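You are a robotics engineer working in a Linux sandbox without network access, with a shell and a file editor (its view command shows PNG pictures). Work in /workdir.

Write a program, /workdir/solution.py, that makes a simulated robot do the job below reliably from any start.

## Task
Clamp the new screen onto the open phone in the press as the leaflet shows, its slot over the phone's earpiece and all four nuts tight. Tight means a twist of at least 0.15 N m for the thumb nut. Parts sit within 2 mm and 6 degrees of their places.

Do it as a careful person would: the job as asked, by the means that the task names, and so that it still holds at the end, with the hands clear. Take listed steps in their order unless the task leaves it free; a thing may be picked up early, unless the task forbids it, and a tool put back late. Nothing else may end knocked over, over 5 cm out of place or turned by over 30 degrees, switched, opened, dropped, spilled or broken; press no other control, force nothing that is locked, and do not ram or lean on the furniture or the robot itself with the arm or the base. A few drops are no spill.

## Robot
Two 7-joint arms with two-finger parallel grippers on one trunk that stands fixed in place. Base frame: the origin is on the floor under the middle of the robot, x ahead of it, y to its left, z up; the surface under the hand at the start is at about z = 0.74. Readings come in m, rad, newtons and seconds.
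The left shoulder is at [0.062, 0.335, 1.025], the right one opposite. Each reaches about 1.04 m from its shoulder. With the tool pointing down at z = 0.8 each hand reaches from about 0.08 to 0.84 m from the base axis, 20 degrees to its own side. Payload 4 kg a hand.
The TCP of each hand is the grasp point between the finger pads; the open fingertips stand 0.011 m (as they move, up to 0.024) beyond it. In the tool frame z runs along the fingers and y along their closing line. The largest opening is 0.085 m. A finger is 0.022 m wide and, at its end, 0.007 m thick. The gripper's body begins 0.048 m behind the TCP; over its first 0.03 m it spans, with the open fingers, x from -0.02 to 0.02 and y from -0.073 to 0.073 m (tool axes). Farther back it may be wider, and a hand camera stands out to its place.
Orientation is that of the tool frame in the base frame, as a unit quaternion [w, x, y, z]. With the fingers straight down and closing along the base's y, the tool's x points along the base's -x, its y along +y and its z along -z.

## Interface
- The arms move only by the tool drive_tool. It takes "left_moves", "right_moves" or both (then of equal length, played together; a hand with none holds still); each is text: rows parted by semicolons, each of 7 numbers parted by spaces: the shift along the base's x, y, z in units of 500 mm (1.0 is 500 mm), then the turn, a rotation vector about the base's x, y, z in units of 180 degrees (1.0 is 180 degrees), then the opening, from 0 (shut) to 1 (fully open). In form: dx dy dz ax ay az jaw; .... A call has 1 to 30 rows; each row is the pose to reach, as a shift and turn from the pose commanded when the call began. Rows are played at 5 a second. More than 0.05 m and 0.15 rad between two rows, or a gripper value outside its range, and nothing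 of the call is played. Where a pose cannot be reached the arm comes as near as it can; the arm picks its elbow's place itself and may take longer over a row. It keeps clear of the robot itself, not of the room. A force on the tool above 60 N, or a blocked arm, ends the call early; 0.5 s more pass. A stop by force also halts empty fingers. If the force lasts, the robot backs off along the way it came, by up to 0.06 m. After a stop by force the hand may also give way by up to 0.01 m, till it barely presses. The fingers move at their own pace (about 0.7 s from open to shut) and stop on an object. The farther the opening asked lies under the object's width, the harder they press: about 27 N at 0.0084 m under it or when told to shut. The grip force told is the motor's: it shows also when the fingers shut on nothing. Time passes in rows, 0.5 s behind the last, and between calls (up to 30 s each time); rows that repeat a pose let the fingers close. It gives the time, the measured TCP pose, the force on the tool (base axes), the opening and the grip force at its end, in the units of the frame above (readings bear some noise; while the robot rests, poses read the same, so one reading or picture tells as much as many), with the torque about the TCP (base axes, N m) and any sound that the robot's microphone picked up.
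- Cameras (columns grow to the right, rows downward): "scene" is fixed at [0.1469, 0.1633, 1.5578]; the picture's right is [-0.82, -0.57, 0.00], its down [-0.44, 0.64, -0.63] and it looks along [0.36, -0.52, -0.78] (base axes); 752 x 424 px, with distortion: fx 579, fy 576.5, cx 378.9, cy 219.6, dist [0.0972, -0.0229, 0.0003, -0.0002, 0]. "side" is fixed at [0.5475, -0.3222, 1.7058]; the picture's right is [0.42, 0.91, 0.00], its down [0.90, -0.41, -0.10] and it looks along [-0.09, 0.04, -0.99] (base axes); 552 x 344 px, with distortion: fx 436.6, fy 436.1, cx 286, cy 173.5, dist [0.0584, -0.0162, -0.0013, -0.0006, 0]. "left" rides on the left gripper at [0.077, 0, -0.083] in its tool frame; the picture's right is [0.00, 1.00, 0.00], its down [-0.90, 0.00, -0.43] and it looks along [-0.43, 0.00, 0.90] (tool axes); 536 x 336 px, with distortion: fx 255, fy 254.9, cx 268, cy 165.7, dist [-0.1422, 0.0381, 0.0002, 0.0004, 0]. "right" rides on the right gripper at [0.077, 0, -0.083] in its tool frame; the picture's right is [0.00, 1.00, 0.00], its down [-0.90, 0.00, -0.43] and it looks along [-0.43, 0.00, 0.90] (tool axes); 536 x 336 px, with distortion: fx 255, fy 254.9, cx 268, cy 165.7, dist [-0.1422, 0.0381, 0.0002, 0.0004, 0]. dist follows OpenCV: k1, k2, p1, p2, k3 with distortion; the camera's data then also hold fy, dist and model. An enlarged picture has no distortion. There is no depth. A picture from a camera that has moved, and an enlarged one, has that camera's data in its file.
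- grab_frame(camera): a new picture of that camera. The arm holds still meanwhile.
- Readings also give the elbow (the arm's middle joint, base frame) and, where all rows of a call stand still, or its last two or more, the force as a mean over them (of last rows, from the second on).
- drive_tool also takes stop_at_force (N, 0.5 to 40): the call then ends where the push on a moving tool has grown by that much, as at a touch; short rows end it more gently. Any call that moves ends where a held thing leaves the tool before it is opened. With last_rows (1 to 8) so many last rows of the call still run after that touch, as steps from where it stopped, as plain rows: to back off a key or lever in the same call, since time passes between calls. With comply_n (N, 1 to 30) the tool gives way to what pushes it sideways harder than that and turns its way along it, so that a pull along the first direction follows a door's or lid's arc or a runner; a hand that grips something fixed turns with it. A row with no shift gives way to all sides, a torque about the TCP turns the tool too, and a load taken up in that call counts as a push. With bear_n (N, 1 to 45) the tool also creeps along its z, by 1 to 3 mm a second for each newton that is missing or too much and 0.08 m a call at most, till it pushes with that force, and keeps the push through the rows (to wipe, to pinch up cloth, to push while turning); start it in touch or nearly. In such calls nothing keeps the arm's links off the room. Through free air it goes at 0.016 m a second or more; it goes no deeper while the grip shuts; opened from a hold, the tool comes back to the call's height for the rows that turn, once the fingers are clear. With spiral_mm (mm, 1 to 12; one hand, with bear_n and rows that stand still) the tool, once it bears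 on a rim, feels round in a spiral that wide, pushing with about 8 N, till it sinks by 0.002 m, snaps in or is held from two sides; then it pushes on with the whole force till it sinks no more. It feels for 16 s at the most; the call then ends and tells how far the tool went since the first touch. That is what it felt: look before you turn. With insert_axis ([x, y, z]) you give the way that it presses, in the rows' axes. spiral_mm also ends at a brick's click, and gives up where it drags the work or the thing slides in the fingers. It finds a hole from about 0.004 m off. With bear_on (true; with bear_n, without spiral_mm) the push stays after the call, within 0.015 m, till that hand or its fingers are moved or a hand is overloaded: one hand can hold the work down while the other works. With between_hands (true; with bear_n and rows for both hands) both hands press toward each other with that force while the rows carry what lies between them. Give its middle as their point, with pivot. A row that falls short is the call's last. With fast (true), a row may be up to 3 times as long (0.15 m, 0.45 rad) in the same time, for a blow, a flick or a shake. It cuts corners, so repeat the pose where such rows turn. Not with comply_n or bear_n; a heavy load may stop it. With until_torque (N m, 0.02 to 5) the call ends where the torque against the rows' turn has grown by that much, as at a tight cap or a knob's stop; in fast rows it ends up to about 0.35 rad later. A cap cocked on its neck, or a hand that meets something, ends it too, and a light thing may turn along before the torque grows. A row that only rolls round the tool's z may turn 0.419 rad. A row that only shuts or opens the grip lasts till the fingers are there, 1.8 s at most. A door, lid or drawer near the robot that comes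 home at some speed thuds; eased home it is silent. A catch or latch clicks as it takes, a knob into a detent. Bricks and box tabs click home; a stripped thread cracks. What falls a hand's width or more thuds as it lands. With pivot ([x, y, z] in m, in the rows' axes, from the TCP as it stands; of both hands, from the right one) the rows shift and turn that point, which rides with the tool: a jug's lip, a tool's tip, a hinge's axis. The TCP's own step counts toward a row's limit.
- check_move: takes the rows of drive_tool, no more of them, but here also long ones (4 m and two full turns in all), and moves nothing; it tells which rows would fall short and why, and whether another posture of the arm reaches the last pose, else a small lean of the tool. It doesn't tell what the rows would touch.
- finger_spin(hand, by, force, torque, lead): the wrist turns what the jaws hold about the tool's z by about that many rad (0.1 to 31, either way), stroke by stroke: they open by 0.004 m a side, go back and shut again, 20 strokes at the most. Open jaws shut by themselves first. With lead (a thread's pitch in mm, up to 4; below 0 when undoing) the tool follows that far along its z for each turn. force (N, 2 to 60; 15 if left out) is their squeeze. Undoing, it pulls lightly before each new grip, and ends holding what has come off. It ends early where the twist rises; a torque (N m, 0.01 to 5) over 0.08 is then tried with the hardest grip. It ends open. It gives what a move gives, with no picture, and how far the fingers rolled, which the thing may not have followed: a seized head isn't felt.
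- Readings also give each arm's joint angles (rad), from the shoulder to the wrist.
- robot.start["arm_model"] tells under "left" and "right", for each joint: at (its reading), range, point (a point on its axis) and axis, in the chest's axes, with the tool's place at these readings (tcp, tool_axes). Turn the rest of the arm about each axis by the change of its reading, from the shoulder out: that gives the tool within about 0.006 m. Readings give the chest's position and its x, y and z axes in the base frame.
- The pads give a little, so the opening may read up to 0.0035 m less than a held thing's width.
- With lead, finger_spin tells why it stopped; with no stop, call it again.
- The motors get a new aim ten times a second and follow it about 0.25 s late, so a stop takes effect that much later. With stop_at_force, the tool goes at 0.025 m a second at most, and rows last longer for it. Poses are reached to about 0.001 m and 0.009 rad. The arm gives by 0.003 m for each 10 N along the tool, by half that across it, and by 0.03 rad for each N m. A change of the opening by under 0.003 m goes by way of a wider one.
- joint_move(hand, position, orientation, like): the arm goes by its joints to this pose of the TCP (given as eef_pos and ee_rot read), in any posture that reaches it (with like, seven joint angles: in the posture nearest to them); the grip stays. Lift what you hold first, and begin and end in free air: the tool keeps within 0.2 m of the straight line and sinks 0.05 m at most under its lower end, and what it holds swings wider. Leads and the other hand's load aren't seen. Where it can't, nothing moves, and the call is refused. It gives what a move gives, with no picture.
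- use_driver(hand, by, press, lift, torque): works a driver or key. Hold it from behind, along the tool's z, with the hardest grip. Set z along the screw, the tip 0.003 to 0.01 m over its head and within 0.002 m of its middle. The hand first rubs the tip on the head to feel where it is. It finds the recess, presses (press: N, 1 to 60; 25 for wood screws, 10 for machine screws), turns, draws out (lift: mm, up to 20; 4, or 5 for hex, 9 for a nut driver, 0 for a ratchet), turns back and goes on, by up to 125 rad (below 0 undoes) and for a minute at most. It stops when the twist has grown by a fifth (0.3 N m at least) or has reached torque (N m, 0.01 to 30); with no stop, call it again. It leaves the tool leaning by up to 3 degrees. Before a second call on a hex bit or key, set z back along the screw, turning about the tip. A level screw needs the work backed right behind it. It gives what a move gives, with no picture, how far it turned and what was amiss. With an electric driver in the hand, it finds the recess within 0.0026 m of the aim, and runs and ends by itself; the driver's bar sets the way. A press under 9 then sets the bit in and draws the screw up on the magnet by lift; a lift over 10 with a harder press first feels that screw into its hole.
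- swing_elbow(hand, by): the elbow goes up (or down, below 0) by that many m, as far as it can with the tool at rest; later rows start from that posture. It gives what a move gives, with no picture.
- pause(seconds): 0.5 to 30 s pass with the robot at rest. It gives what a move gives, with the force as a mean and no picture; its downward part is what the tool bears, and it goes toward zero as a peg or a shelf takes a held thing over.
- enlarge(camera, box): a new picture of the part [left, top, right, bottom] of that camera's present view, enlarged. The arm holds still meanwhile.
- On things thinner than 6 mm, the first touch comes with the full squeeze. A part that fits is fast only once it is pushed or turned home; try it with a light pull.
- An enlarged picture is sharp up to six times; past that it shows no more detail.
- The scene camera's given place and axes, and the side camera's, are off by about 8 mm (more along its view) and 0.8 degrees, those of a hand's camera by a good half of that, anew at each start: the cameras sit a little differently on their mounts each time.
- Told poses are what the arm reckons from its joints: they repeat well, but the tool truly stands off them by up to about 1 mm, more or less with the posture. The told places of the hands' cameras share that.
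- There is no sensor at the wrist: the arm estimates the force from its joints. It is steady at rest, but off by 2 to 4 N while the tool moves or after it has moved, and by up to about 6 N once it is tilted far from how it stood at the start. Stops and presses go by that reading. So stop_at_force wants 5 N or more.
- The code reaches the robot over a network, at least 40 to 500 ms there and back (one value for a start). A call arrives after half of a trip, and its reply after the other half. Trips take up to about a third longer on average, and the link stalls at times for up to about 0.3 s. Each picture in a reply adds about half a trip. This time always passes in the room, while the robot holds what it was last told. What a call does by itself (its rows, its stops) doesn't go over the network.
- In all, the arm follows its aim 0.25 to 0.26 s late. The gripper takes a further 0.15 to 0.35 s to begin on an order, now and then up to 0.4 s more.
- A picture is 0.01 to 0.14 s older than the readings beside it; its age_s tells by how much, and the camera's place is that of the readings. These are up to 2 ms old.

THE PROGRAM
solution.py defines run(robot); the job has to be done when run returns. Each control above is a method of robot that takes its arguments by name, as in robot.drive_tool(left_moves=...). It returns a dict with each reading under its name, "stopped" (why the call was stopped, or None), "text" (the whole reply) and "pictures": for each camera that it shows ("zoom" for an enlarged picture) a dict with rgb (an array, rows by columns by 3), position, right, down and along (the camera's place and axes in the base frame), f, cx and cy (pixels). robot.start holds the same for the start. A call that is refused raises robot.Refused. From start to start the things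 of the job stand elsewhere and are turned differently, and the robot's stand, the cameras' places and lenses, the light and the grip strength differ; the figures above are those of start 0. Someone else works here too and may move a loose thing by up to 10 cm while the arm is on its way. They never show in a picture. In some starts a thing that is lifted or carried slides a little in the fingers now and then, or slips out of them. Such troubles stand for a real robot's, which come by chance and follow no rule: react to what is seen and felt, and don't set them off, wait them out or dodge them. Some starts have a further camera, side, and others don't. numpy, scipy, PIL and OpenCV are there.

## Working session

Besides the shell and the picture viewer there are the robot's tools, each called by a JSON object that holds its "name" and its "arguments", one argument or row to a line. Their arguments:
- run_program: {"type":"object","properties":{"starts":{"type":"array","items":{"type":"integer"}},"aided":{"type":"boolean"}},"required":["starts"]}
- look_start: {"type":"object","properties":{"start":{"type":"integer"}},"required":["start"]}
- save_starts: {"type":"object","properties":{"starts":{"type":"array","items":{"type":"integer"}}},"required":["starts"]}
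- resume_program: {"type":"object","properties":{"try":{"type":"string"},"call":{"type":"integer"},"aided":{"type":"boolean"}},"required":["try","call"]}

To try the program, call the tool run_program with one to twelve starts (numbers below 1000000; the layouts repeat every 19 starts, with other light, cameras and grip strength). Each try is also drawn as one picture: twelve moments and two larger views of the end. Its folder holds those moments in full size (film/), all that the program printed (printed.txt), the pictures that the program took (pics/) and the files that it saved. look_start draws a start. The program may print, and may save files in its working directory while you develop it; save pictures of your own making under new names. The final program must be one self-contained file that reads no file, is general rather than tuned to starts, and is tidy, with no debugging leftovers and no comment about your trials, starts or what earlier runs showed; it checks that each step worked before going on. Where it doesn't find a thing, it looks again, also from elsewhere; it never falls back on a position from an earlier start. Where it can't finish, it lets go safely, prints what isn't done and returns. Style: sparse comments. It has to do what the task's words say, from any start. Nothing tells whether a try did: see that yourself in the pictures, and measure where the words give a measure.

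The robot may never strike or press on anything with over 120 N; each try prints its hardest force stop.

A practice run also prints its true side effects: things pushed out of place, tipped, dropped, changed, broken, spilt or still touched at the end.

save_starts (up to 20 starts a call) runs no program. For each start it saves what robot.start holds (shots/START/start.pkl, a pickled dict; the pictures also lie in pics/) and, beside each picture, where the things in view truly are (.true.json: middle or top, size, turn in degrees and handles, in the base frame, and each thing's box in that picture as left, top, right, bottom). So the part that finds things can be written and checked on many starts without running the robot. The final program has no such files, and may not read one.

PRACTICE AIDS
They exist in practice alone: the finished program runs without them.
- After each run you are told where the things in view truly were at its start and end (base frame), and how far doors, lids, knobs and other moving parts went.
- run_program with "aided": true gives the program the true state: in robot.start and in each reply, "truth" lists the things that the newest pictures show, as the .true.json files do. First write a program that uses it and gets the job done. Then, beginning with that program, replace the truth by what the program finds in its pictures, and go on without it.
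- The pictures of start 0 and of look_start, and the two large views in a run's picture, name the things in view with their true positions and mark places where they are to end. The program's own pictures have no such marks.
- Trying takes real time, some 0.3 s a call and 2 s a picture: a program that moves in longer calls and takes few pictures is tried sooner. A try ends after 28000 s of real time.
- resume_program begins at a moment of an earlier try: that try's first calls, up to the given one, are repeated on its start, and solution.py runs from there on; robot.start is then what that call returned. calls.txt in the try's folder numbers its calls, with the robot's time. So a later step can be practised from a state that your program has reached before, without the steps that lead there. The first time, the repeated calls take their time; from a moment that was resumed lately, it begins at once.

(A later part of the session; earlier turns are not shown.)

```bash
cd /workdir && cat src/d_find.py src/e_arm.py
```

```text
def match(chart, kind, count=1):
    """The best places of a kind's pattern in a map, as (score, pose)."""
    n = int((np.hypot(*kind.size[:2]) / 2 + 10 * MM) / chart.cell)
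    u, v = np.mgrid[-n:n + 1, -n:n + 1] * chart.cell / MM
    best = np.full(chart.seen.shape, -1.0, np.float32)
    turned = np.zeros_like(best)
    for yaw in np.arange(0, kind.period or 1e-3, np.radians(5)):
        c, s = np.cos(yaw), np.sin(yaw)
        layers = kind.pattern(c * u + s * v, c * v - s * u)
        score = sum(cv2.filter2D(chart.classes[name], -1, (on / on.sum() - off / off.sum()).astype(np.float32),
                                 borderType=cv2.BORDER_CONSTANT) for name, on, off in layers) / len(layers)
        turned[score > best] = yaw
        best = np.maximum(best, score)
    peaks = []
    for _ in range(count):
        i, j = np.unravel_index(best.argmax(), best.shape)
        peaks.append((float(best[i, j]), chart.frame @ flat(chart.x[i, j], chart.y[i, j], -kind.face, turned[i, j])))
        cv2.circle(best, (int(j), int(i)), int(0.8 * kind.size[1] / chart.cell), -1.0, -1)
    return peaks


def likeness(view, kind, T):
    """How well the colours at T fit the kind's pattern, marked down where too little of it shows."""
    half = kind.size[:2] / 2 + 8 * MM
    chart = Map(view, T @ pose((0, 0, kind.face)), -half, half, MM)
    scores = []
    for name, on, off in kind.pattern(chart.x / MM, chart.y / MM):
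        inside, outside = (chart.classes[name][zone & chart.seen].sum() / max((zone & chart.seen).sum(), 1)
                           for zone in (on, off))
        scores.append((inside - outside) * ramp(chart.seen[on].mean(), 0.45, 0.75))
    return np.mean(scores)


def find_edges(view, kind, T, span):
    """Looks across each visible model edge. Gives the edges, what was found, the normals and which are real."""
    edges = kind.edges
    toward = apply(inv(T), view.T[:3, 3]) - edges[:, 0]
    edges = edges[((edges[:, 3] * toward).sum(1) > 0) != ((edges[:, 4] * toward).sum(1) > 0)]
    edges = edges[view.sees(view.project(apply(T, edges[:, 0])), 3)]
    point, change = edges[:, 0], edges[:, 5]
    uv, ahead, out = (view.project(apply(T, point + 1e-4 * d)) for d in (0, edges[:, 1], edges[:, 2]))
    normal = unit(ahead - uv)[:, ::-1] * (1, -1)
    normal *= np.sign(((out - uv) * normal).sum(1, keepdims=True))
    scale = view.scale(T[:3, 3])
    stride = max(0.5, 0.1 * MM * scale)
    n = int(max(1.5, span * scale) / stride) + 2
    offsets = np.arange(-n, n + 1) * stride
    if not hasattr(view, "smooth"):
        view.smooth = cv2.split(cv2.GaussianBlur(view.rgb.astype(np.float32), (0, 0), 1.4 * stride))
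    at = uv[:, None] + offsets[:, None] * normal[:, None]
    profile = np.stack([map_coordinates(c, [at[..., 1], at[..., 0]], order=1, mode="nearest") for c in view.smooth], -1)
    step = profile[:, 2:] - profile[:, :-2]
    response = np.where(change.any(1, keepdims=True), (step * change[:, None]).sum(2), np.linalg.norm(step, axis=2) / 1.7)
    k, rows = response[:, 1:-1].argmax(1) + 1, np.arange(len(point))
    before, peak, after = response[rows, k - 1], response[rows, k], response[rows, k + 1]
    shift = offsets[k + 1] + 0.5 * stride * (before - after) / np.minimum(before - 2 * peak + after, -1e-6)
    return edges, uv + shift[:, None] * normal, normal, (peak > 3.5) & (peak >= before) & (peak >= after)


def fit(kind, views, T, slack, spans=(4, 2.5, 1.5, 0.8, 0.6), seen=None):
    """Fits a kind's edges to views, starting from T, which is trusted to slack (mm and degrees, own axes).

    Gives the pose and the share of edges that agree with it, lengthwise or crosswise, whichever is less.
    Where seen tells the pose that each view's camera alone sees, the camera's seat on the hand is
    fitted too, and given as a third result.
    """
    sigma = np.r_[np.array(slack[:3]) * MM, np.radians(slack[3:]), ([8 * MM] * 3 + [0.015] * 3) * bool(seen)]

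    def state(x):
        for view in views if seen else ():
            view.T = view.told @ pose(x[6:9], x[9:])
        return T @ pose(x[:3], x[3:6])

    def residuals(x):
        now = state(x)
        return np.concatenate([((view.project(apply(now, edges[ok, 0])) - uv[ok]) * normal[ok]).sum(1) / pixel
                               for view, pixel, (edges, uv, normal, ok) in zip(views, pixels, found)])

    x = np.zeros(len(sigma))
    pixels = [max(1.0, 0.25 * MM * view.scale(T[:3, 3])) for view in views]
    for turn, span in enumerate(spans):
        now = state(x)
        found = [find_edges(view, kind, view.T @ seen[i] if seen and not turn else now, span * MM)
                 for i, view in enumerate(views)]
        edges, real = (np.concatenate([f[i] for f in found]) for i in (0, 3))
        if real.sum() < 15:
            return (T, 0.0) + (np.eye(4),) * bool(seen)
        for _ in range(3):
            r = residuals(x)
            J = np.stack([(residuals(x + d) - r) / 1e-6 for d in 1e-6 * np.eye(len(x))], 1) * sigma
            weight = 1 / (1 + (r / max(0.3, 3 * np.median(np.abs(r)))) ** 2)
            x -= sigma * np.linalg.solve(J.T @ (J * weight[:, None]) + np.eye(len(x)), J.T @ (weight * r) + x / sigma)
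    real[real] = np.abs(residuals(x)) < 1.0
    lengthwise = np.abs(edges[:, 1, 0]) > 0.7
    agree = min(real[group].sum() / max(group.sum(), 12) for group in (lengthwise, ~lengthwise))
    return (state(x), agree) + ((pose(x[6:9], x[9:]),) if seen else ())


def recognise(view, kind, T, rest):
    """How surely a part lies near T, and its pose: flat at the height rest if that fits about as well as any."""
    guesses = [T, T @ flat(0, 0, 0, np.pi)] if kind is SCREEN else [T]
    T, agree = max((fit(kind, [view], guess, (4, 4, 4, 2, 2, 4)) for guess in guesses), key=lambda found: found[1])
    if agree < 0.3:
        return 0.0, T
    eye, face = view.T[:3, 3], apply(T, (0, 0, kind.face))
    x, y, _ = eye + (face - eye) * (rest + kind.face - eye[2]) / (face[2] - eye[2])
    resting = fit(kind, [view], flat(x, y, rest, yaw_of(T)), (3, 3, 0.01, 0.01, 0.01, 3), (2, 1, 0.6))
    T, agree = resting if resting[1] > agree - 0.1 else (T, agree)
    return agree * likeness(view, kind, T), T


def hand_hull(opening):
    """Outer points of the fingers (the first eight), the gripper's body and the camera, in the tool frame."""
    half, tip = opening / 2, fingertip(opening)
    points = [(0.011, half + 0.008, tip), (-0.011, half + 0.008, tip), (0.017, half + 0.028, tip - 0.035),
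              (-0.017, half + 0.028, tip - 0.035), (0.02, 0.06 + 0.3 * half, -0.06), (-0.02, 0.06 + 0.3 * half, -0.06),
              (0.105, 0.02, -0.078), (0.075, 0.02, -0.066), (0.092, 0.047, -0.122), (-0.06, 0.022, -0.075)]
    return np.array([(x, side * y, z) for x, y, z in points for side in (-1, 1)])


class Bench:
    """The press, the wall on its right, the leaflet leaning behind it and the box to the left of that."""

    def __init__(self, frame):
        self.frame = frame
        self.wall, self.leaflet, self.left = -0.243, 0.115, 0.255

    def at(self, x, y, z, yaw=0.0):
        return self.frame @ flat(x, y, z, yaw)

    def height(self, T):
        return T[2, 3] - self.frame[2, 3]

    def clearance(self, points):
        x, y, z = apply(inv(self.frame), points).T
        z = z + PLATE_HEIGHT
        leaflet = 0.777 * (self.leaflet - x) + 0.63 * z
        crate = np.max([self.leaflet - 0.01 - x, self.left + 0.015 - y, z - 0.08], axis=0)
        return np.min([y - self.wall, leaflet, crate], axis=0)


class Arm:
    def __init__(self, robot, side):
        start = robot.start
        self.robot, self.side, self.reply = robot, side, start
        self.model = {k: np.array(v) for k, v in start["arm_model"][side].items()}
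        self.chest = pose(start["chest position"])
        self.chest[:3, :3] = np.array(start["chest axes"]).T
        self.shoulder = apply(self.chest, self.model["point"][1])
        self.aim, self.jaw = self.tool, min(self.opening, MAX_OPENING)
        self.lens = View(start["pictures"][side])
        self.camera, self.mount = inv(self.tool) @ self.lens.told, np.eye(4)
        self.bench, self.load = None, np.zeros((0, 3))

    def read(self, name):
        return np.array(self.reply[self.side + "_" + name])

    @property
    def tool(self):
        return pose(self.read("eef_pos"), Rotation.from_quat(np.roll(self.read("ee_rot"), -1)).as_rotvec())

    @property
    def opening(self):
        return float(self.read("opening"))

    @property
    def tips(self):
        """The height of the fingertips' lowest corner."""
        return apply(self.tool, hand_hull(self.opening)[:4])[:, 2].min()

    @property
    def lowest(self):
        """The height of the lowest corner of the fingertips and their load."""
        return apply(self.tool, self.load)[:, 2].min(initial=self.tips)

    @property
    def grips(self):
        return self.read("grasp_force") > 5

    def heading(self, point):
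        return np.arctan2(*(point - self.shoulder)[1::-1])

    def stretch(self, T):
        return np.linalg.norm(apply(T, (0, 0, -WRIST)) - self.shoulder)

    def forward(self, joints):
        """The tool's pose, and each joint's point and axis."""
        T, points, axes = self.chest, [], []
        for point, axis, angle in zip(self.model["point"], unit(self.model["axis"]), joints - self.model["at"]):
            points.append(apply(T, point))
            axes.append(T[:3, :3] @ axis)
            T = T @ pose(point, axis * angle) @ pose(-point)
        tool = pose(self.model["tcp"])
        tool[:3, :3] = self.model["tool_axes"].T
        return T @ tool, np.array(points), np.array(axes)

    def solve(self, T, swing):
        """Joint angles for T with the elbow up, and swung inward by that angle."""
        sign = np.sign(self.model["axis"][0][2])
        heading = self.heading(apply(T, (0, 0, -WRIST))) - yaw_of(self.chest)
        roll = (yaw_of(T) - yaw_of(self.chest) - heading) % (2 * np.pi) - np.pi
        joints = np.array([sign * heading + swing, 0.7, swing, 1.4, 0, 1.0, sign * roll])
        for _ in range(40):
            now, points, axes = self.forward(joints)
            error = np.r_[T[:3, 3] - now[:3, 3], 0.3 * rotvec(T @ inv(now))]
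            if np.abs(error).max() < 1e-4:
                joints[6] = (joints[6] + np.pi) % (2 * np.pi) - np.pi
                return joints
            J = np.r_[np.cross(axes, now[:3, 3] - points).T, 0.3 * axes.T] * (np.arange(7) != 2)
            change = J.T @ np.linalg.solve(J @ J.T + 1e-5 * np.eye(6), error)
            joints += change * min(1, 0.3 / np.abs(change).max())
            joints[3] = max(joints[3], 0.05)
        return None

    def margins(self, joints, opening=None):
        """The room from hand, load, wrist and elbow to the bench's surroundings, and their lowest height."""
        tool, points, _ = self.forward(joints)
        hull = apply(tool, np.vstack([hand_hull(opening or self.jaw), self.load]))
        if self.bench is None:
            return 1.0, hull[:, 2].min()
        links = apply(inv(self.bench.frame), points[[3, 5]])[:, 1] - self.bench.wall - (0.11, 0.06)
        return min(self.bench.clearance(hull).min(), links.min()), hull[:, 2].min()

    def posture(self, T, swings=(0.3, 0.6, 0.9, 0.0, 1.2)):
        """Joint angles for T within the joints' ranges and with the elbow off the wall, or None."""
        if self.stretch(T) > FULL_REACH:
            return None
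        low, high = self.model["range"].T
        for swing in swings:
            joints = self.solve(T, swing)
            if joints is None or (joints < low + 0.07).any() or (joints > high - 0.07).any():
                continue
            elbow = self.forward(joints)[1][3]
            if self.bench is None or apply(inv(self.bench.frame), elbow)[1] > self.bench.wall + 0.13:
                return joints
        return None

    def within_reach(self, T, pivot, reach=REACH - 0.005):
        """T, leaning about the pivot toward the shoulder as far as the arm needs."""
        axis = unit(np.cross(UP, self.shoulder - pivot))
        for lean in np.radians(np.arange(46)):
            leaning = pose(pivot, axis * lean) @ pose(-pivot) @ T
            if self.stretch(leaning) < reach:
                break
        return leaning

    def route(self, goal):
        """Postures that lead to the goal, with a detour where the direct way sags or comes near the wall."""
        start = self.read("joint angles")
        middle = (start + goal) / 2
        enough = np.min([self.margins(start), self.margins(goal), (0.015, TABLE + 0.09)], axis=0)
        detours = sorted(itertools.product((0, 0.2, -0.2, 0.45, -0.45, 0.8, -0.8), (0, 0.02, 0.05, 0.12, 0.25)),
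                         key=lambda d: abs(d[0]) + 3 * d[1])
        best = np.inf, None
        for turn, lift in detours:
            route = [middle + np.r_[turn, -lift * np.sign(middle[1]), np.zeros(5)], goal][not (turn or lift):]
            path = np.vstack([np.linspace(a, b, 9) for a, b in zip([start] + route, route)])
            lack = (enough - np.min([self.margins(joints) for joints in path], axis=0)).max()
            best = min(best, (lack, route), key=lambda option: option[0])
            if lack < 0.002:
                break
        if best[0] > 0.015:
            raise Trouble("the arm has no clear way")
        return best[1]

    def travel(self, T):
        """Goes to T by the joints. False if it was stopped."""
        goal = self.posture(T)
        if goal is None:
            raise Trouble("a pose is out of the arm's reach")
        for joints in self.route(goal):
            P = T if joints is goal else self.forward(joints)[0]
            rotation = np.roll(Rotation.from_matrix(P[:3, :3]).as_quat(), 1)
            self.reply = self.robot.joint_move(hand=self.side, position=P[:3, 3].tolist(),
                                               orientation=rotation.tolist(), like=joints.tolist())
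            self.aim = self.tool if self.reply["stopped"] else P
            if self.reply["stopped"]:
                return False
        return True

    def drive(self, poses, **options):
        """Plays one row for each pose. False if the call was stopped."""
        start = self.aim
        rows = [np.r_[(P[:3, 3] - start[:3, 3]) / 0.5, rotvec(P @ inv(start)) / np.pi, self.jaw / MAX_OPENING]
                for P in poses]
        text = ";".join(" ".join("%.6f" % value for value in row) for row in rows)
        self.reply = self.robot.drive_tool(**{self.side + "_moves": text}, **options)
        stop = self.reply["stopped"] or ""
        self.aim = self.tool if stop or "bear_n" in options else poses[-1]
        if "row's line" in stop:
            way = unit(poses[-1][:3, 3] - start[:3, 3])
            self.aim = pose(start[:3, 3] + way * (way @ (self.tool - start)[:3, 3]), rotvec(poses[-1]))
        return not stop

    def go(self, T, step=0.02, hold=0, **options):
        shift, turn = (T - self.aim)[:3, 3], rotvec(T @ inv(self.aim))
        count = int(np.clip(np.ceil(max(np.linalg.norm(shift) / step, np.linalg.norm(turn) / 0.1)), 1, 30 - hold))
        base = pose(turn=rotvec(self.aim))
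        poses = [pose(self.aim[:3, 3] + shift * t, turn * t) @ base for t in np.arange(1, count + 1) / count]
        return self.drive(poses + [T] * hold, **options)

    def set_jaw(self, opening, hold=1):
        self.jaw = float(np.clip(opening, 0, MAX_OPENING))
        return self.go(self.aim, hold=hold)

    def settle(self, T, arm_length=0.0, tolerance=0.5 * MM):
        """Goes to T, and approaches it anew while the joints' play leaves the tool too far off."""
        done = self.go(T, hold=1)
        for angle in (0, 3, 1.5, 4.5, 0.7):
            error = np.linalg.norm((self.tool - T)[:2, 3]) + arm_length * abs(rotvec(self.tool @ inv(T))[2])
            if not done or error < tolerance:
                break
            aside = pose(T[:3, 3] + np.array([np.cos(angle), np.sin(angle), 2]) * 2 * MM, (0, 0, 0.03 * np.cos(angle)))
            done = self.drive([aside @ pose(turn=rotvec(T))] * 2 + [T] * 2)
        return done

    def feel_down(self, distance, force=6.0, step=1.2 * MM):
        """Lowers the tool until it touches. True if it did."""
        return not self.go(raised(self.aim, -distance), step, stop_at_force=force)

    def look(self, points=None):
        """The hand camera's picture, enlarged to take in the points."""
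        if points is None:
            picture = self.robot.grab_frame(camera=self.side)["pictures"][self.side]
        else:
            self.lens.T = self.tool @ self.camera @ self.mount
            uv, size = self.lens.project(points), self.lens.size
            half = size / 2 * np.clip(((np.ptp(uv, axis=0) + 16) / size).max(), 0.2, 0.98)
            middle = np.clip((uv.min(0) + uv.max(0)) / 2, half, size - half)
            corners = [int(v) for v in np.r_[middle - half, middle + half]]
            picture = self.robot.enlarge(camera=self.side, box=corners)["pictures"]["zoom"]
        return View(picture, self.tool, self.opening, self.mount)
```

```bash
cd /workdir && cat src/f_setup.py src/g_grasp.py
```

```text
def spot_press(view, middle=(0.5, 0.0), span=(0.7, 0.95), cell=3 * MM, heights=(0,)):
    """The press in a view, facing away from the robot, with its score."""
    charts = (Map(view, flat(0, 0, TABLE + PLATE_HEIGHT + PRESS.face + height), np.subtract(middle, span),
                  np.add(middle, span), cell) for height in heights)
    score, T = max((match(chart, PRESS)[0] for chart in charts), key=lambda found: found[0])
    return score, T @ flat(0, 0, 0, np.pi * (T[:2, 0] @ T[:2, 3] < 0))


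def find_press(robot, arms):
    """Looks in the start's pictures first, then from other places with each hand."""
    by_side = {arm.side: arm for arm in arms}
    views = [View(picture, by_side[name].tool, by_side[name].opening) if name in by_side else View(picture)
             for name, picture in robot.start["pictures"].items()]
    score, T = max((spot_press(view) for view in views), key=lambda found: found[0])
    for (x, y), arm in itertools.product(((0.4, 0.25), (0.55, 0.3), (0.4, 0.08), (0.3, 0.3)), arms):
        if score > 0.5:
            break
        arm.go(pose((x, y * np.sign(arm.shoulder[1]), 1.1)) @ pose(turn=rotvec(arm.aim)), 0.04)
        views = [arm.look(), View(robot.grab_frame(camera="scene")["pictures"]["scene"])]
        score, T = max((spot_press(view) for view in views), key=lambda found: found[0])
    if score <= 0.5:
        raise Trouble("the press is nowhere to be seen")
    return T


def park(idle, working, bench):
    """Draws the idle hand back to its own shoulder if it is near the other arm's way."""
    zone = [bench.at(x, y, 0)[:2, 3] for x in (-0.2, 0.1) for y in (-0.17, 0.05, 0.27)]
    way = np.vstack([np.linspace(working.shoulder[:2], point, 12) for point in zone])
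    place = np.array([0.27, 1.02 * idle.shoulder[1], max(1.08, idle.tool[2, 3])])
    room, room_there = (np.linalg.norm(way - point[:2], axis=1).min() for point in (idle.tool[:3, 3], place))
    if room > min(0.4, room_there) or bench.clearance([place])[0] < 0.14 and room > 0.2:
        return
    yaw = yaw_of(idle.tool) + idle.heading(place) - idle.heading(idle.tool[:3, 3])
    if not idle.travel(flat(*place, yaw) @ DOWN):
        raise Trouble("the idle arm is blocked")


def calibrate(arm, bench):
    """Finds the press and the camera's true seat together, from views all around and a touch."""
    heading = arm.heading(bench.frame[:3, 3])
    side = np.sign((yaw_of(arm.tool) - heading + np.pi) % (2 * np.pi) - np.pi) or 1.0
    views, seen = [], []
    for height, turn, aside in ((0.17, 0.7, 0), (0.09, 1.6, 0.05), (0.09, 2.9, -0.06), (0.09, 3.4, 0.06),
                                (0.09, 4.7, -0.05)):
        x, y, z = bench.frame[:3, 3]
        T = flat(x, y, z + height, heading + side * turn) @ DOWN @ pose((0, aside, 0))
        if not arm.travel(arm.within_reach(T, T[:3, 3])):
            raise Trouble("the arm is blocked on its way to the press")
        view = arm.look(PRESS.corners(bench.frame, 0.005 if seen else 0.04))
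        score, T = spot_press(view, (x, y), (0.17, 0.17), 1.5 * MM, (0,) if seen else (0, -0.011, 0.011))
        T, agree = fit(PRESS, [view], T, (5, 5, 8, 1.5, 1.5, 4), (4, 3, 2, 1))
        log("press view", score, agree, T)
        if score > 0.4 and agree > 0.3:
            views.append(view)
            seen.append(inv(view.T) @ T)
            bench.frame, agree, arm.mount = fit(PRESS, views, flat(*T[:2, 3], z, yaw_of(T)), (15, 15, 0.1, 0.05, 0.05, 4),
                                                (1.5, 1.5, 1), seen)
    if len(views) < 3:
        raise Trouble("the press is not seen well enough")
    arm.travel(bench.at(0, 0, 0.06, np.pi) @ DOWN)
    arm.set_jaw(0.02)
    arm.go(bench.at(0, 0, 0.012 + fingertip(0.02), np.pi) @ DOWN)
    if not arm.feel_down(0.024):
        raise Trouble("the press's plate is not where it was seen")
    bench.frame[2, 3] = arm.tips
    arm.go(bench.at(0, 0, 0.075, np.pi) @ DOWN)
    bench.frame, agree, arm.mount = fit(PRESS, views, bench.frame, (15, 15, 0.1, 0.05, 0.05, 4), (1.5, 1.5, 1, 0.7, 0.6),
                                        seen)
    log("press", agree, bench.frame, "mount", arm.mount)
    if agree < 0.4:
        raise Trouble("the press is not seen well enough")


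def gaze(arm, point, distance, yaw):
    """Brings the hand camera to look at a point from that far, turned as near to yaw as there is room."""
    for turn in (0, 0.6, -0.6, 1.3, -1.3, 2.0, -2.0):
        T = flat(0, 0, 0, yaw + turn) @ DOWN
        T[:3, 3] = point - apply(T @ arm.camera, (0, -0.12 * distance, distance))
        T = arm.within_reach(T, point)
        joints = arm.posture(T)
        if joints is not None and arm.margins(joints, MAX_OPENING)[0] > 0.01:
            return arm.travel(T) and (arm.jaw == MAX_OPENING or arm.set_jaw(MAX_OPENING))
    return False


HOVER, CARRY = 0.065, 0.043
LEANS = sorted(itertools.product((0, 3, -3, 6, -6, 10, -10, 15, -15, 20, -20, 25, -25, 30, -30, 35, -35),
                                 (0, 2, -2, 5, -5, 10, -10)), key=lambda lean: abs(lean[0]) + 3 * abs(lean[1]))


def grip_pose(kind, yaw, pitch, roll, height, shift):
    """The tool in the part's frame, with the fingertips' lowest corner that high over its underside."""
    pitch, roll = np.radians((pitch, roll))
    G = pose(turn=(0, pitch, 0)) @ pose(turn=(roll, 0, 0)) @ DOWN
    tips = apply(G, hand_hull(kind.width)[:4])
    corner = np.sign(pitch) * max(0, 0.011 - (kind.size[2] - height) / (3 * abs(np.tan(pitch)) + 1e-9)) * np.cos(pitch)
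    G[:3, 3] = shift - tips[:, 0].mean() - corner, -tips[:, 1].mean(), height - tips[:, 2].min()
    return flat(0, 0, 0, yaw) @ G


def finger_room(points, tool, width, margin):
    """How far each finger can stand off a part of that width before it meets one of the points."""
    x, y, z = apply(inv(tool), points).T
    height = fingertip(width) - z
    near = (height > 0) & (np.abs(x) < np.interp(height, (0.022, 0.028), (0.011, 0.019)) + margin)
    thickness = np.interp(height, (0.003, 0.01, 0.022, 0.03, 0.06), (0.0075, 0.0125, 0.014, 0.028, 0.031))
    room = np.abs(y) - thickness - width / 2
    return np.array([room[near & (side * y > width / 2 - 0.003)].min(initial=0.02) for side in (-1, 1)])


def strain(arm, T):
    """What it costs to hold the tool at T: a stretched or folded arm, a wrist far from its middle."""
    roll = (yaw_of(T) - arm.heading(T[:3, 3])) % (2 * np.pi) - np.pi
    stretch = arm.stretch(T)
    if not LEAST_REACH < stretch < FULL_REACH:
        return np.inf
    return 200 * max(0, stretch - REACH + 0.008, LEAST_REACH + 0.015 - stretch) + 0.15 * roll ** 2


def turns(kind, place):
    """The poses that count as the same place."""
    return [place @ flat(0, 0, 0, yaw) for yaw in np.arange(0, 6.28, kind.period or np.pi / 6)]


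def feasible(arm, T, opening):
    """Whether the hand has room at T, with its body above the studs' height."""
    joints = arm.posture(T)
    body = apply(T, hand_hull(opening)[8:])[:, 2].min() - arm.bench.frame[2, 3]
    return joints is not None and body > STUD_TOP + 0.002 and arm.margins(joints, opening)[0] > -0.002


def best_turn(arm, kind, hold, place):
    """The place, turned so that the hand can best bring a part there that it holds at hold; or None."""
    options = sorted(turns(kind, place), key=lambda P: strain(arm, raised(P @ inv(hold), 0.03)))
    return next((P for P in options if feasible(arm, P @ inv(hold), kind.width + 0.006)
                 and arm.posture(raised(P @ inv(hold), CARRY - arm.bench.height(P))) is not None), None)


def plan_grasp(arm, kind, T, obstacles, place):
    """The cheapest grasp of a part at T that also serves at its place: (cost, tool in its frame, opening) or None."""
    obstacles = obstacles[np.linalg.norm(obstacles[:, :2] - T[:2, 3], axis=1) < 0.1]
    options = []
    for yaw in np.arange(0, 6.28, np.pi if kind.period else np.pi / 12):
        leans = []
        for pitch, roll in LEANS:
            if (kind.width + 0.015) * abs(np.sin(np.radians(roll))) < 0.65 * (kind.size[2] - kind.grips[0]):
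                G = grip_pose(kind, yaw, pitch, roll, kind.grips[0], 0)
                cramped = 0.006 - arm.bench.clearance(apply(T @ G, hand_hull(kind.width + 0.008))).min()
                cost = (0.1 * abs(pitch) + 0.3 * abs(roll) + 200 * max(0, cramped) + max(strain(arm, raised(T @ G, up)) for up in (0, HOVER))
                        + min(strain(arm, raised(P @ G, 0.03)) for P in turns(kind, place)[::1 + 2 * (not kind.period)])
                        + 0.2 * np.linalg.norm(rotvec(T @ G @ inv(arm.aim))))
                leans.append((cost, pitch, roll))
            if len(leans) > 4 and min(leans)[0] < 0.1 * abs(pitch) + 0.3 * abs(roll):
                break
        for (cost, pitch, roll), height, shift in itertools.product(sorted(leans)[:3], kind.grips, kind.shifts):
            G = grip_pose(kind, yaw, pitch, roll, height, shift)
            room, wide = (finger_room(obstacles, T @ G, kind.width, margin) for margin in (0.8 * MM, 3 * MM))
            if room.min() > 1.2 * MM and cost < np.inf:
                gaps = np.minimum(room / 2, 4 * MM)
                gaps = np.minimum(gaps, gaps.min() + 3 * MM)
                cost += (500 * np.maximum(0, 7 * MM - room).sum() + 150 * np.clip(7 * MM - wide, 0, 7 * MM).sum()
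                         + 500 * (height - kind.grips[0]) + 2 * abs(shift) / kind.shifts.max())
                options.append((cost, G @ pose((0, (gaps[1] - gaps[0]) / 2, 0)), kind.width + gaps.sum()))
    for cost, G, opening in sorted(options, key=lambda option: option[0])[:60]:
        if (feasible(arm, T @ G, opening) and arm.posture(raised(T @ G, HOVER)) is not None
                and best_turn(arm, kind, inv(G), place) is not None):
            return cost, G, opening
    return None
```

```bash
cd /workdir && cat src/h_job.py; cat w/dev.py w/quick.py w/full.py w/sum.py w/lib.py
```

```text
PHONE_LEVEL, SCREEN_LEVEL, RIM_LEVEL, BAR_LEVEL, NUT_LEVEL = np.array([4, 11, 12.6, 13.1, 31]) * MM
STUDS = [(STUD_X, STUD_Y), (-STUD_X, -STUD_Y), (STUD_X, -STUD_Y), (-STUD_X, STUD_Y)]
GAZES = [(0.0, -0.04), (0.0, 0.16), (-0.12, 0.16), (-0.12, -0.04),
         (-0.06, -0.12), (-0.17, 0.06), (-0.06, 0.28), (0.04, 0.06), (-0.06, 0.06)]
SQUEEZE, PROBE, PITCH, TWIST = 8.5 * MM, 12 * MM, 1 * MM, 0.22


class Part:
    def __init__(self, kind, T, view):
        self.kind, self.T, self.view = kind, T, view

    def distance(self, T):
        return np.linalg.norm((self.T - T)[:2, 3])


def levelled(T):
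    return T if tilt_of(T) > np.radians(3) else flat(*T[:3, 3], yaw_of(T))


def squared(kind, hold):
    """A part's pose in the tool frame once the pads have centred it and turned it flush."""
    across = np.array([0, np.sign(hold[1, 1]) if kind.period else 1, 0])
    up = unit(hold[:3, 2] * (1, 0, 1))
    T = pose(hold[:3, 3] * (1, 0, 1))
    T[:3, :3] = np.c_[np.cross(across, up), across, up]
    return T


def mismatch(kind, T, goal):
    """How far a corner of a part at T lies sideways from where it would at the goal."""
    return np.abs(kind.corners(inv(goal) @ T) - kind.corners(np.eye(4)))[:, :2].max()


class Job:
    def __init__(self, arm, bench):
        self.arm, self.bench = arm, bench
        self.loose, self.fitted = [], []
        self.held = self.hold = None

    def wanted(self, kind):
        return kind.count - sum(part.kind is kind for part in self.fitted)

    def known(self, kind):
        return [part for part in self.loose if part.kind is kind]

    def notice(self, view, middle=(-0.08, 0.08), span=(0.22, 0.33), strays=()):
        """Updates the loose parts from a view, keeping what it doesn't show. Strays may lie at any height."""
        for kind in filter(self.wanted, PARTS):
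            guesses = [part.T for part in self.known(kind)]
            for level in (-0.012, 0.0, 0.013, 0.025) if kind in strays else (kind.rest,):
                chart = Map(view, raised(self.bench.frame, level + kind.face), np.subtract(middle, span),
                            np.add(middle, span), 1.5 * MM)
                guesses += [T for score, T in match(chart, kind, kind.count + 2) if score > 0.35]
            rest = self.bench.frame[2, 3] + kind.rest
            rated = sorted((recognise(view, kind, T, rest) for T in guesses), key=lambda found: -found[0])
            kept = [part for part in self.fitted if part.kind is kind]
            taken = len(kept)
            for part in [Part(kind, T, view) for sure, T in rated if sure > 0.42] + self.known(kind):
                if all(part.distance(other.T) > 0.8 * kind.width for other in kept):
                    kept.append(part)
            self.loose = [part for part in self.loose if part.kind is not kind] + kept[taken:kind.count]
            log("  notice", kind.name, [round(float(sure), 2) for sure, T in rated if sure], *[inv(self.bench.frame) @ p.T for p in self.known(kind) if p.view is view])

    def search(self, kinds, near=None):
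        """Looks from one place after another until all parts of these kinds are known."""
        points = [self.bench.at(x, y, 0)[:3, 3] for x, y in GAZES]
        self.rise(0.07)
        for turn, point in itertools.product((0, 0.7), ([] if near is None else [near]) + points):
            missing = [kind for kind in kinds if len(self.known(kind)) < self.wanted(kind)]
            if not missing:
                break
            if gaze(self.arm, point, 0.29 - 0.1 * turn, yaw_of(self.bench.frame) + np.pi + turn):
                self.notice(self.arm.look(), strays=missing if turn or near is not None else ())

    def rise(self, height):
        """Lifts the fingertips and their load to that height over the plate."""
        lack = self.bench.frame[2, 3] + height - self.arm.lowest
        return lack < 0.002 or self.arm.go(raised(self.arm.aim, lack), 0.01)

    def obstacles(self, but=None):
        tops = [apply(part.T, part.kind.tops) for part in self.loose + self.fitted if part is not but]
        return np.vstack([apply(self.bench.frame, PRESS.tops)] + tops)

    def plan(self, part, place):
        return plan_grasp(self.arm, part.kind, levelled(part.T), self.obstacles(part), place)

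    def look_again(self, part):
        """The part as the hand's camera sees it now, or None if it is gone from there."""
        view = self.arm.look()
        self.notice(view, apply(inv(self.bench.frame), part.T[:3, 3])[:2], (0.17, 0.17))
        if part in self.loose:
            self.loose.remove(part)
        seen = [other for other in self.known(part.kind) if other.view is view]
        return min(seen, key=lambda other: other.distance(part.T), default=None)

    def approach(self, part, place):
        """Hovers over a part until it is seen to lie under the hand. Gives the part and its grasp, or None."""
        arm = self.arm
        grasp = self.plan(part, place)
        for _ in range(3):
            if grasp is None:
                there = gaze(arm, part.T[:3, 3], 0.18, yaw_of(self.bench.frame) + np.pi)
            else:
                there = arm.set_jaw(grasp[2]) and arm.travel(raised(levelled(part.T) @ grasp[1], HOVER))
            part = self.look_again(part) if there else None
            if part is None:
                return None
            grasp = self.plan(part, place)
            log(" grasp", grasp and grasp[0], grasp and grasp[1], grasp and grasp[2])
            if grasp is None:
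                self.make_room(part, place)
                return None
            change = inv(arm.aim) @ raised(levelled(part.T) @ grasp[1], HOVER)
            if np.linalg.norm(change[:3, 3]) < 0.025 and np.linalg.norm(rotvec(change)) < 0.3:
                return part, grasp
        return None

    def make_room(self, part, place):
        raise Trouble("there is no room to grip the %s" % part.kind.name)

    def pick(self, part, grasp):
        """Takes the part and lifts it. True if it is then seen in the hand."""
        arm, kind, (_, G, opening) = self.arm, part.kind, grasp
        target = levelled(part.T) @ G
        above = kind.size[2] + 0.005 - apply(G, hand_hull(kind.width)[:4])[:, 2].min()
        arm.jaw = opening
        if not (arm.go(raised(target, HOVER)) and arm.go(raised(target, above), 0.005, stop_at_force=10)):
            return False
        view = arm.look(kind.corners(part.T, 0.008))
        T, agree = fit(kind, [view], part.T, (3, 3, 2, 1, 1, 3))
        log(" low look", agree, inv(self.bench.frame) @ T)
        keep(view, kind, T)
        if agree < 0.5 or part.distance(T) > 0.004:
            self.loose.remove(part)
            return False
        part.T = levelled(T) if kind.period else flat(*T[:3, 3], yaw_of(part.T))
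        arm.settle(raised(part.T @ G, above - 0.002), 0.02)
        if arm.feel_down(above - 0.002, 7):
            log(" touched", arm.tips - part.T[2, 3])
            if arm.tips > part.T[2, 3] + max(0.75 * kind.size[2] - 0.001, 0.001):
                return False
            arm.go(raised(arm.aim, fingertip(kind.width) - fingertip(opening) + 0.0003))
        arm.set_jaw(kind.width - SQUEEZE, 2)
        log(" closed", arm.opening, arm.read("grasp_force"), inv(arm.tool) @ part.T)
        self.loose.remove(part)
        self.held, self.hold = part, squared(kind, inv(arm.tool) @ part.T)
        if abs(arm.opening - kind.width + 0.001) > 0.0035 or not self.see_hold(search=False):
            self.let_go(opening)
            return False
        start, height = arm.aim, max(0.012, self.bench.frame[2, 3] + CARRY - arm.lowest)
        arm.drive([raised(start, up) for up in np.r_[np.arange(0.002, 0.011, 0.002), np.linspace(0.01, height, 8)[1:]]])
        return self.see_hold()

    def let_go(self, opening=None):
        self.arm.set_jaw(opening or self.held.kind.width + 0.007, 2)
        self.held, self.arm.load = None, np.zeros((0, 3))

    def see_hold(self, view=None, search=True):
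        """Finds the held part in the hand anew. False if it is gone or isn't seen."""
        arm, kind = self.arm, self.held.kind
        if not arm.grips:
            log(" lost")
            return False
        view = view or arm.look(kind.corners(arm.tool @ self.hold, 0.012))
        slides = itertools.product((0, 0.13, -0.13, 0.28, -0.28), (0, 6), (0, 6, -6, 13, -13)) if search else [(0, 0, 0)]
        best = 0.0, None
        for tip, drop, slide in slides:
            guess = view.tool @ self.hold @ pose((slide * MM, 0, -drop * MM), (0, tip, 0))
            best = max(best, fit(kind, [view], guess, (4, 1, 1.5, 0.5, 2, 1.5))[::-1], key=lambda found: found[0])
            if best[0] > 0.7:
                break
        log(" hold", best[0], best[0] and inv(view.tool) @ best[1], best[0] and inv(view.tool @ self.hold) @ best[1])
        keep(view, kind, best[1] if best[0] else view.tool @ self.hold)
        if best[0] > 0.45:
            self.hold = inv(view.tool) @ best[1]
            arm.load = kind.corners(self.hold)
        return best[0] > 0.45

    def carry(self, T):
        """Brings the held part over T, clear of the studs."""
        target = T @ inv(self.hold)
        hull = np.vstack([hand_hull(self.arm.opening), self.held.kind.corners(self.hold)])
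        self.rise(CARRY)
        return self.arm.travel(raised(target, self.bench.frame[2, 3] + CARRY - apply(target, hull)[:, 2].min()))

    def put_back(self):
        """Lowers what the hand holds onto where it was taken from, and lets go."""
        arm, part = self.arm, self.held
        if arm.grips and arm.posture(raised(part.T @ inv(self.hold), HOVER)) is not None:
            self.carry(part.T)
        if arm.grips:
            arm.feel_down(arm.lowest - TABLE + 0.002, 7, 0.003)
        self.let_go()

    def put(self, place, entry, floor):
        """Brings the held part to its place and lets go once it is down there.

        It may meet something from the height entry on, and the fingertips come to rest at the height floor.
        """
        arm, bench, kind = self.arm, self.bench, self.held.kind
        place = best_turn(arm, kind, self.hold, place)
        if place is None or not self.carry(place) or not arm.grips:
            return False
        view = arm.look(np.vstack([PRESS.corners(bench.frame), kind.corners(arm.tool @ self.hold)]))
        press, agree = fit(PRESS, [view], bench.frame, (1, 1, 0.05, 0.02, 0.02, 0.3), (1.5, 1, 0.6))
        log(" local press", agree, inv(bench.frame) @ press)
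        if agree > 0.2 and kind is not SCREEN:
            place = press @ inv(bench.frame) @ place
        over, fresh, tries = entry + 0.003 - bench.height(place), True, 0
        while tries < 5 and self.see_hold(view):
            target, view = place @ inv(self.hold), None
            posts = apply(bench.frame, PRESS.tops[PRESS.tops[:, 2] > 0.001])
            if tilt_of(inv(arm.aim) @ target) > 0.5 or kind is not NUT and finger_room(posts, target, kind.width, 0).min() < 0.003:
                return False
            if fresh or mismatch(kind, arm.tool @ self.hold, place) > (0.7 + 0.2 * tries) * MM:
                arm.go(raised(target, max(over, arm.aim[2, 3] - target[2, 3])))
                arm.go(raised(target, over), 0.005, stop_at_force=10)
                arm.settle(raised(target, over), kind.size[0] / 2)
                fresh, tries = False, tries + 0.5
                continue
            arm.feel_down(arm.aim[2, 3] - target[2, 3] + 0.003, 7)
            gap = min((arm.tool @ self.hold - place)[2, 3], arm.tips - bench.frame[2, 3] - floor)
            log(" down", arm.reply["stopped"] is not None, (arm.tool @ self.hold - place)[2, 3], arm.tips - bench.frame[2, 3], inv(place) @ arm.tool @ self.hold, arm.read("contact_force"))
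            if gap < 1.6 * MM and arm.grips:
                arm.go(raised(arm.aim, 0.0002))
                self.let_go()
                return True
            arm.go(raised(arm.aim, target[2, 3] + over - arm.aim[2, 3]), 0.005)
            fresh, tries = True, tries + 0.5
        return False

    def confirm(self, kind, place):
        """The part, if it is seen to sit in its place."""
        arm = self.arm
        for turn in (None, 0.0, 1.2):
            self.rise(0.055)
            if turn is None and np.linalg.norm((arm.tool - place)[:2, 3]) > 0.03:
                continue
            if turn is not None and not gaze(arm, place[:3, 3], 0.17, yaw_of(self.bench.frame) + np.pi + turn):
                continue
            view = arm.look(kind.corners(place, 0.01))
            T, agree = fit(kind, [view], place, (2, 2, 1.5, 0.5, 1, 2))
            off = inv(place) @ T
            log(" seated", agree, off)
            keep(view, kind, T)
            if agree > 0.4 and np.abs(off[:2, 3]).max() < 1.5 * MM and abs(off[2, 3]) < 2 * MM and tilt_of(off) < 0.04:
                return Part(kind, T, view)
        return None

    def install(self, kind, place, entry, floor=0.0):
        """Fetches a part of this kind and puts it in its place, as often as it takes."""
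        last = None
        for _ in range(8):
            log("install", kind.name, self.arm.reply["t"])
            if len(self.known(kind)) < self.wanted(kind) and (last is not None or not self.known(kind)):
                self.search([kind], last)
            if not self.known(kind):
                raise Trouble("the %s is nowhere to be seen" % kind.name)
            part = min(self.known(kind), key=lambda part: (self.bench.height(part.T) < kind.rest + 0.008,
                                                           (self.plan(part, place) or [np.inf])[0]))
            last = part.T[:3, 3]
            found = self.approach(part, place)
            placed = found and self.pick(*found) and self.put(place, entry, floor)
            dropped = self.held is not None and not self.arm.grips
            if placed or dropped:
                last = self.arm.tool[:3, 3] * (1, 1, 0) + (0, 0, TABLE)
            if self.held is not None:
                self.put_back()
            part = (placed or dropped) and self.confirm(kind, place)
            if part:
                self.fitted.append(part)
                return part
            self.rise(0.055)
        raise Trouble("the %s could not be put in its place" % kind.name)

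    def upright(self, x, y, height, yaw):
        """The tool over a point of the press, leaning only if it must."""
        T = self.bench.at(x, y, height, yaw) @ DOWN
        lean = self.arm.within_reach(raised(T, 0.02), T[:3, 3], FULL_REACH - 0.001)
        return pose(T[:3, 3], rotvec(lean))

    def probe(self, x, y, expected):
        """The height over the plate of what the fingertips feel at a point, or None."""
        arm = self.arm
        T = self.upright(x, y, expected + fingertip(PROBE), np.pi)
        self.rise(NUT_LEVEL + 0.018)
        arm.set_jaw(PROBE)
        arm.travel(raised(T, NUT_LEVEL + 0.018 - expected))
        if not arm.go(raised(T, 0.003), 0.005, stop_at_force=6) or arm.feel_down(0.01, 6, 0.8 * MM):
            return arm.tips - self.bench.frame[2, 3]
        return None

    def spin(self, stud, top, angle, **options):
        """Screws a nut down by an angle; its top is at that height. Gives how far it went if the twist stopped it."""
        arm = self.arm
        yaw = arm.heading(self.bench.at(*stud, 0)[:3, 3]) - yaw_of(self.bench.frame) + np.pi + 1.1
        T = self.upright(*stud, top + fingertip(NUT.width), yaw)
        self.rise(NUT_LEVEL + 0.018)
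        arm.set_jaw(NUT.width + 0.008)
        arm.travel(raised(T, NUT_LEVEL + 0.018 - top))
        arm.settle(raised(T, 0.002))
        if arm.feel_down(0.012, 8, 0.002) and arm.tips - self.bench.frame[2, 3] > top - 0.006:
            raise Trouble("the fingers won't go round a nut")
        arm.reply = arm.robot.finger_spin(hand=arm.side, by=float(angle), lead=PITCH / MM, **options)
        arm.aim, arm.jaw = arm.tool, arm.opening
        log(" spin", angle, options, arm.reply["stopped"], arm.reply["fingers rolled"], arm.tips - self.bench.frame[2, 3])
        return arm.reply["fingers rolled"] if "twist" in (arm.reply["stopped"] or "") else np.inf

    def run_down(self, stud, bar_top):
        """Screws a nut down till it almost meets the bar, which so stays level. Gives its top's height, or None."""
        top = NUT_LEVEL + NUT.size[2]
        for _ in range(8):
            top = self.probe(*stud, top)
            log(" nut top", top, self.arm.reply["t"])
            if top is None or top - NUT.size[2] - bar_top < 0.7 * MM:
                return top
            advance = min(2.4 * PITCH, top - NUT.size[2] - bar_top - 0.3 * MM)
            self.spin(stud, top, advance / PITCH * 2 * np.pi)
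            top -= advance / 2
        raise Trouble("a nut won't run down its stud")

    def tighten(self, tops):
        """Goes round the nuts crosswise until a whole round finds them all tight already."""
        stopped = False
        for _ in range(8):
            rolls = [self.spin(stud, top, 2.5, torque=TWIST) for stud, top in zip(STUDS, tops)]
            if stopped and max(rolls) < 0.6:
                return
            stopped = max(rolls) < np.inf
        raise Trouble("the nuts won't tighten")

    def do(self):
        bench = self.bench
        self.search(PARTS)
        self.install(PAD, bench.at(0, 0, 0), 0.0086)
        phone = self.install(PHONE, bench.at(0, 0, PHONE_LEVEL), 0.0086)
        screen_place = flat(*phone.T[:2, 3], bench.frame[2, 3] + SCREEN_LEVEL, yaw_of(phone.T))
        self.install(SCREEN, screen_place, RIM_LEVEL + 0.0025, RIM_LEVEL)
        bar_tops = {}
        for x in (STUD_X, -STUD_X):
            self.install(BAR, bench.at(x, 0, BAR_LEVEL, np.pi / 2), STUD_TOP, BAR_LEVEL)
            bar_tops[x] = self.probe(x, 0, BAR_LEVEL + BAR.size[2])
            log("bar top", bar_tops[x])
            self.rise(0.055)
        tops = []
        for stud in STUDS:
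            self.install(NUT, bench.at(*stud, NUT_LEVEL), STUD_TOP)
            tops.append(self.run_down(stud, bar_tops[stud[0]]) if not QUICK else 0)
            self.rise(0.055)
        if not QUICK:
            self.tighten(tops)
        self.rise(0.1)


def run(robot):
    arms = [Arm(robot, side) for side in ("left", "right")]
    bench = Bench(find_press(robot, arms))
    arm, idle = sorted(arms, key=lambda a: np.linalg.norm(a.shoulder - bench.at(0, 0.02, 0)[:3, 3]))
    park(idle, arm, bench)
    arm.bench = bench
    calibrate(arm, bench)
    Job(arm, bench).do()


import pickle as _pickle, traceback as _tb, time as _time
def show(T): return '(%.1f %.1f %.1f | %.1f %.1f %.1f)'%(*(T[:3,3]*1000),*np.degrees(Rotation.from_matrix(T[:3,:3]).as_euler('xyz')))
_n=[0]
def log(*a):
    with open('log.txt','a') as f: print('[%d]'%_n[0],*[show(x) if isinstance(x,np.ndarray) and x.shape==(4,4) else round(float(x),4) if isinstance(x,(float,np.floating)) or isinstance(x,np.ndarray) and x.ndim==0 else x for x in a],file=f)
def keep(view,kind,T):
    with open('kept.pkl','ab') as f: _pickle.dump((_n[0],kind.name,T,{k:v for k,v in view.__dict__.items() if k!='smooth'}),f)
class _Spy:
    def __init__(s,r): s.r=r; s.start=r.start; s.Refused=r.Refused
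    def __getattr__(s,name):
        def call(**k):
            _n[0]+=1; out=getattr(s.r,name)(**k)
            with open('replies.txt','a') as f: print(_n[0],name,{a:b for a,b in k.items() if 'moves' not in a},'|',out.get('stopped'),'|',out['text'][:600].replace('\n',' / ') if name=='finger_spin' else '',file=f)
            return out
        return call
_run=run
def run(robot):
    try: _run(_Spy(robot)); print('finished')
    except Exception as e: log(_tb.format_exc()); print('FAILED',repr(e),'at call',_n[0])
    log('cpu',_time.process_time())
QUICK=True
QUICK=False
import sys,re,glob,os
pat=sys.argv[2] if len(sys.argv)>2 else None
for run in sorted(glob.glob(f'/workdir/runs/{sys.argv[1]}_*'),key=lambda r:int(r.split('start')[1])):
    L=open(run+'/log.txt').read().split('\n'); out=[]
    if pat:
        print('==',run.split('_')[-1]); print('\n'.join(l[:170] for l in L if re.search(pat,l))); continue
    for l in L:
        m=re.match(r'\[(\d+)\] +(\S+)(.*)',l)
        if not m: continue
        n,k,r=m.groups(); w=r.split()
        if k=='install': out.append(f'| {w[0]}@{n}')
        elif k=='low' and float(w[1])<0.7: out.append(f'LOW{float(w[1]):.2f}')
        elif k=='touched': out.append(f'touch{float(w[0])*1000:.1f}')
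        elif k=='lost': out.append('LOST@'+n)
        elif k=='grasp' and (w[0]=='None' or float(w[0])>3): out.append('g'+w[0][:4])
        elif k=='hold':
            v=[float(x) for x in re.findall(r'-?\d+\.\d+',r)]
            if v[0]<0.7: out.append(f'h{v[0]:.2f}')
            if len(v)>12 and (max(abs(v[7]),abs(v[9]))>1.5 or max(map(abs,v[10:12]))>2): out.append('SLID@%s(%.1f %.1f|%.1f %.1f)'%(n,v[7],v[9],v[10],v[11]))
        elif k=='down':
            v=[float(x) for x in re.findall(r'-?\d+\.\d+',r.split('(')[1])]; out.append('d(%.1f %.1f %.1f)'%tuple(v[:3]))
        elif k=='seated':
            v=[float(x) for x in re.findall(r'-?\d+\.\d+',r)]
            if v[0]<0.5 or max(map(abs,v[1:3]))>0.9 or abs(v[3])>1.3 or max(map(abs,v[4:6]))>1.2: out.append('s%.2f(%.1f %.1f %.1f|%.1f %.1f)'%tuple(v[:6]))
        elif k=='spin' and 'torque' in r: out.append('T%s'%(w[-2][:4] if 'twist' in r else '-'))
        elif k=='drag': out.append('DRAG@'+n)
        elif k=='Traceback': out.append('EXC')
    print(run.split('_')[-1],' '.join(out))
import sys,pickle,glob,json,time,os; sys.path.insert(0,'/workdir/w')
exec(''.join(open(f).read() for f in sorted(glob.glob('/workdir/src/[a-z]_*.py'))))
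from truth import *
from mont import mont
np.set_printoptions(precision=2,suppress=True,linewidth=200)
def toolof(r,h):
    q=r[h+'_ee_rot']; return pose(r[h+'_eef_pos'],Rotation.from_quat([*q[1:],q[0]]).as_rotvec())
def overlay(view,kind,T,k=2,im=None):
    if im is None: im=cv2.resize(view.rgb[:,:,::-1],None,fx=k,fy=k,interpolation=cv2.INTER_CUBIC)
    p,uv,n,ok=find_edges(view,kind,T,0.6*MM); p=p[:,0]; q=view.project(apply(T,p)); r=np.abs(((q-uv)*n).sum(1))/max(1,0.25*MM*view.scale(T[:3,3]))
    for u,o in zip(q,ok&(r<1)): cv2.circle(im,tuple(np.round(((u+.5)*k-.5)*16).astype(int)),14,(0,255,0) if o else (255,0,255),-1,cv2.LINE_AA,4)
    return im
def show(T): return '(%.1f %.1f %.1f | %.1f %.1f %.1f)'%(*(T[:3,3]*1000),*np.degrees(Rotation.from_matrix(T[:3,:3]).as_euler('xyz')))
def mkview(d):
    v=View.__new__(View); v.__dict__.update(d); v.level=colours(v.rgb[::2,::2])[1]; return v
def truth_parts(s):
    K={'press pad':PAD,'open phone':PHONE,'new screen':SCREEN,'pressure bar':BAR,'thumb nut':NUT}
    out=[]
    for t in things(s):
        if t['name'] in K:
            k=K[t['name']]; c=t['centre']
            out.append((k,flat(c[0],c[1],c[2]-k.size[2]/2,np.radians(t.get('turn',t.get('yaw',0))+(0 if k in(BAR,NUT) else 90)))))
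    return out
def log(*a): print(*[show(x) if isinstance(x,np.ndarray) and x.shape==(4,4) else round(float(x),4) if isinstance(x,(float,np.floating)) else x for x in a])
class R: pass
def setup(s):
    r=R(); r.start=pickle.load(open(f'/workdir/shots/{s}/start.pkl','rb'))
    p,yaw=press(s); bench=Bench(flat(*p,yaw))
    arm, idle = sorted([Arm(r,h) for h in ('left','right')], key=lambda a: np.linalg.norm(a.shoulder - bench.at(0, 0.02, 0)[:3, 3])); arm.bench=bench
    return arm,bench
def kept(run):
    out=[]
    with open(f'/workdir/runs/{run}/kept.pkl','rb') as f:
        while True:
            try: n,k,T,d=pickle.load(f)
            except EOFError: break
            out.append((n,{x.name:x for x in PARTS+(PRESS,)}[k],T,mkview(d)))
    return out
def logs(run):
    import re
    out={}
    for l in open(f'/workdir/runs/{run}/log.txt'):
        m=re.match(r'\[(\d+)\] +(low look|hold|seated|press|closed) (.*)',l)
        if m: out[int(m[1])]=(m[2],m[3])
    return out
def parseT(txt):
    import re
    out=[]
    for m in re.finditer(r'\(([-\d. ]+)\|([-\d. ]+)\)',txt):
        T=np.eye(4); T[:3,3]=np.array(m[1].split(),float)/1000; T[:3,:3]=Rotation.from_euler('xyz',np.array(m[2].split(),float),degrees=True).as_matrix(); out.append(T)
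    return out
def benchof(run): return [parseT(v[1])[0] for n,v in logs(run).items() if v[0]=='press' and 'mount' in v[1]][0]
```

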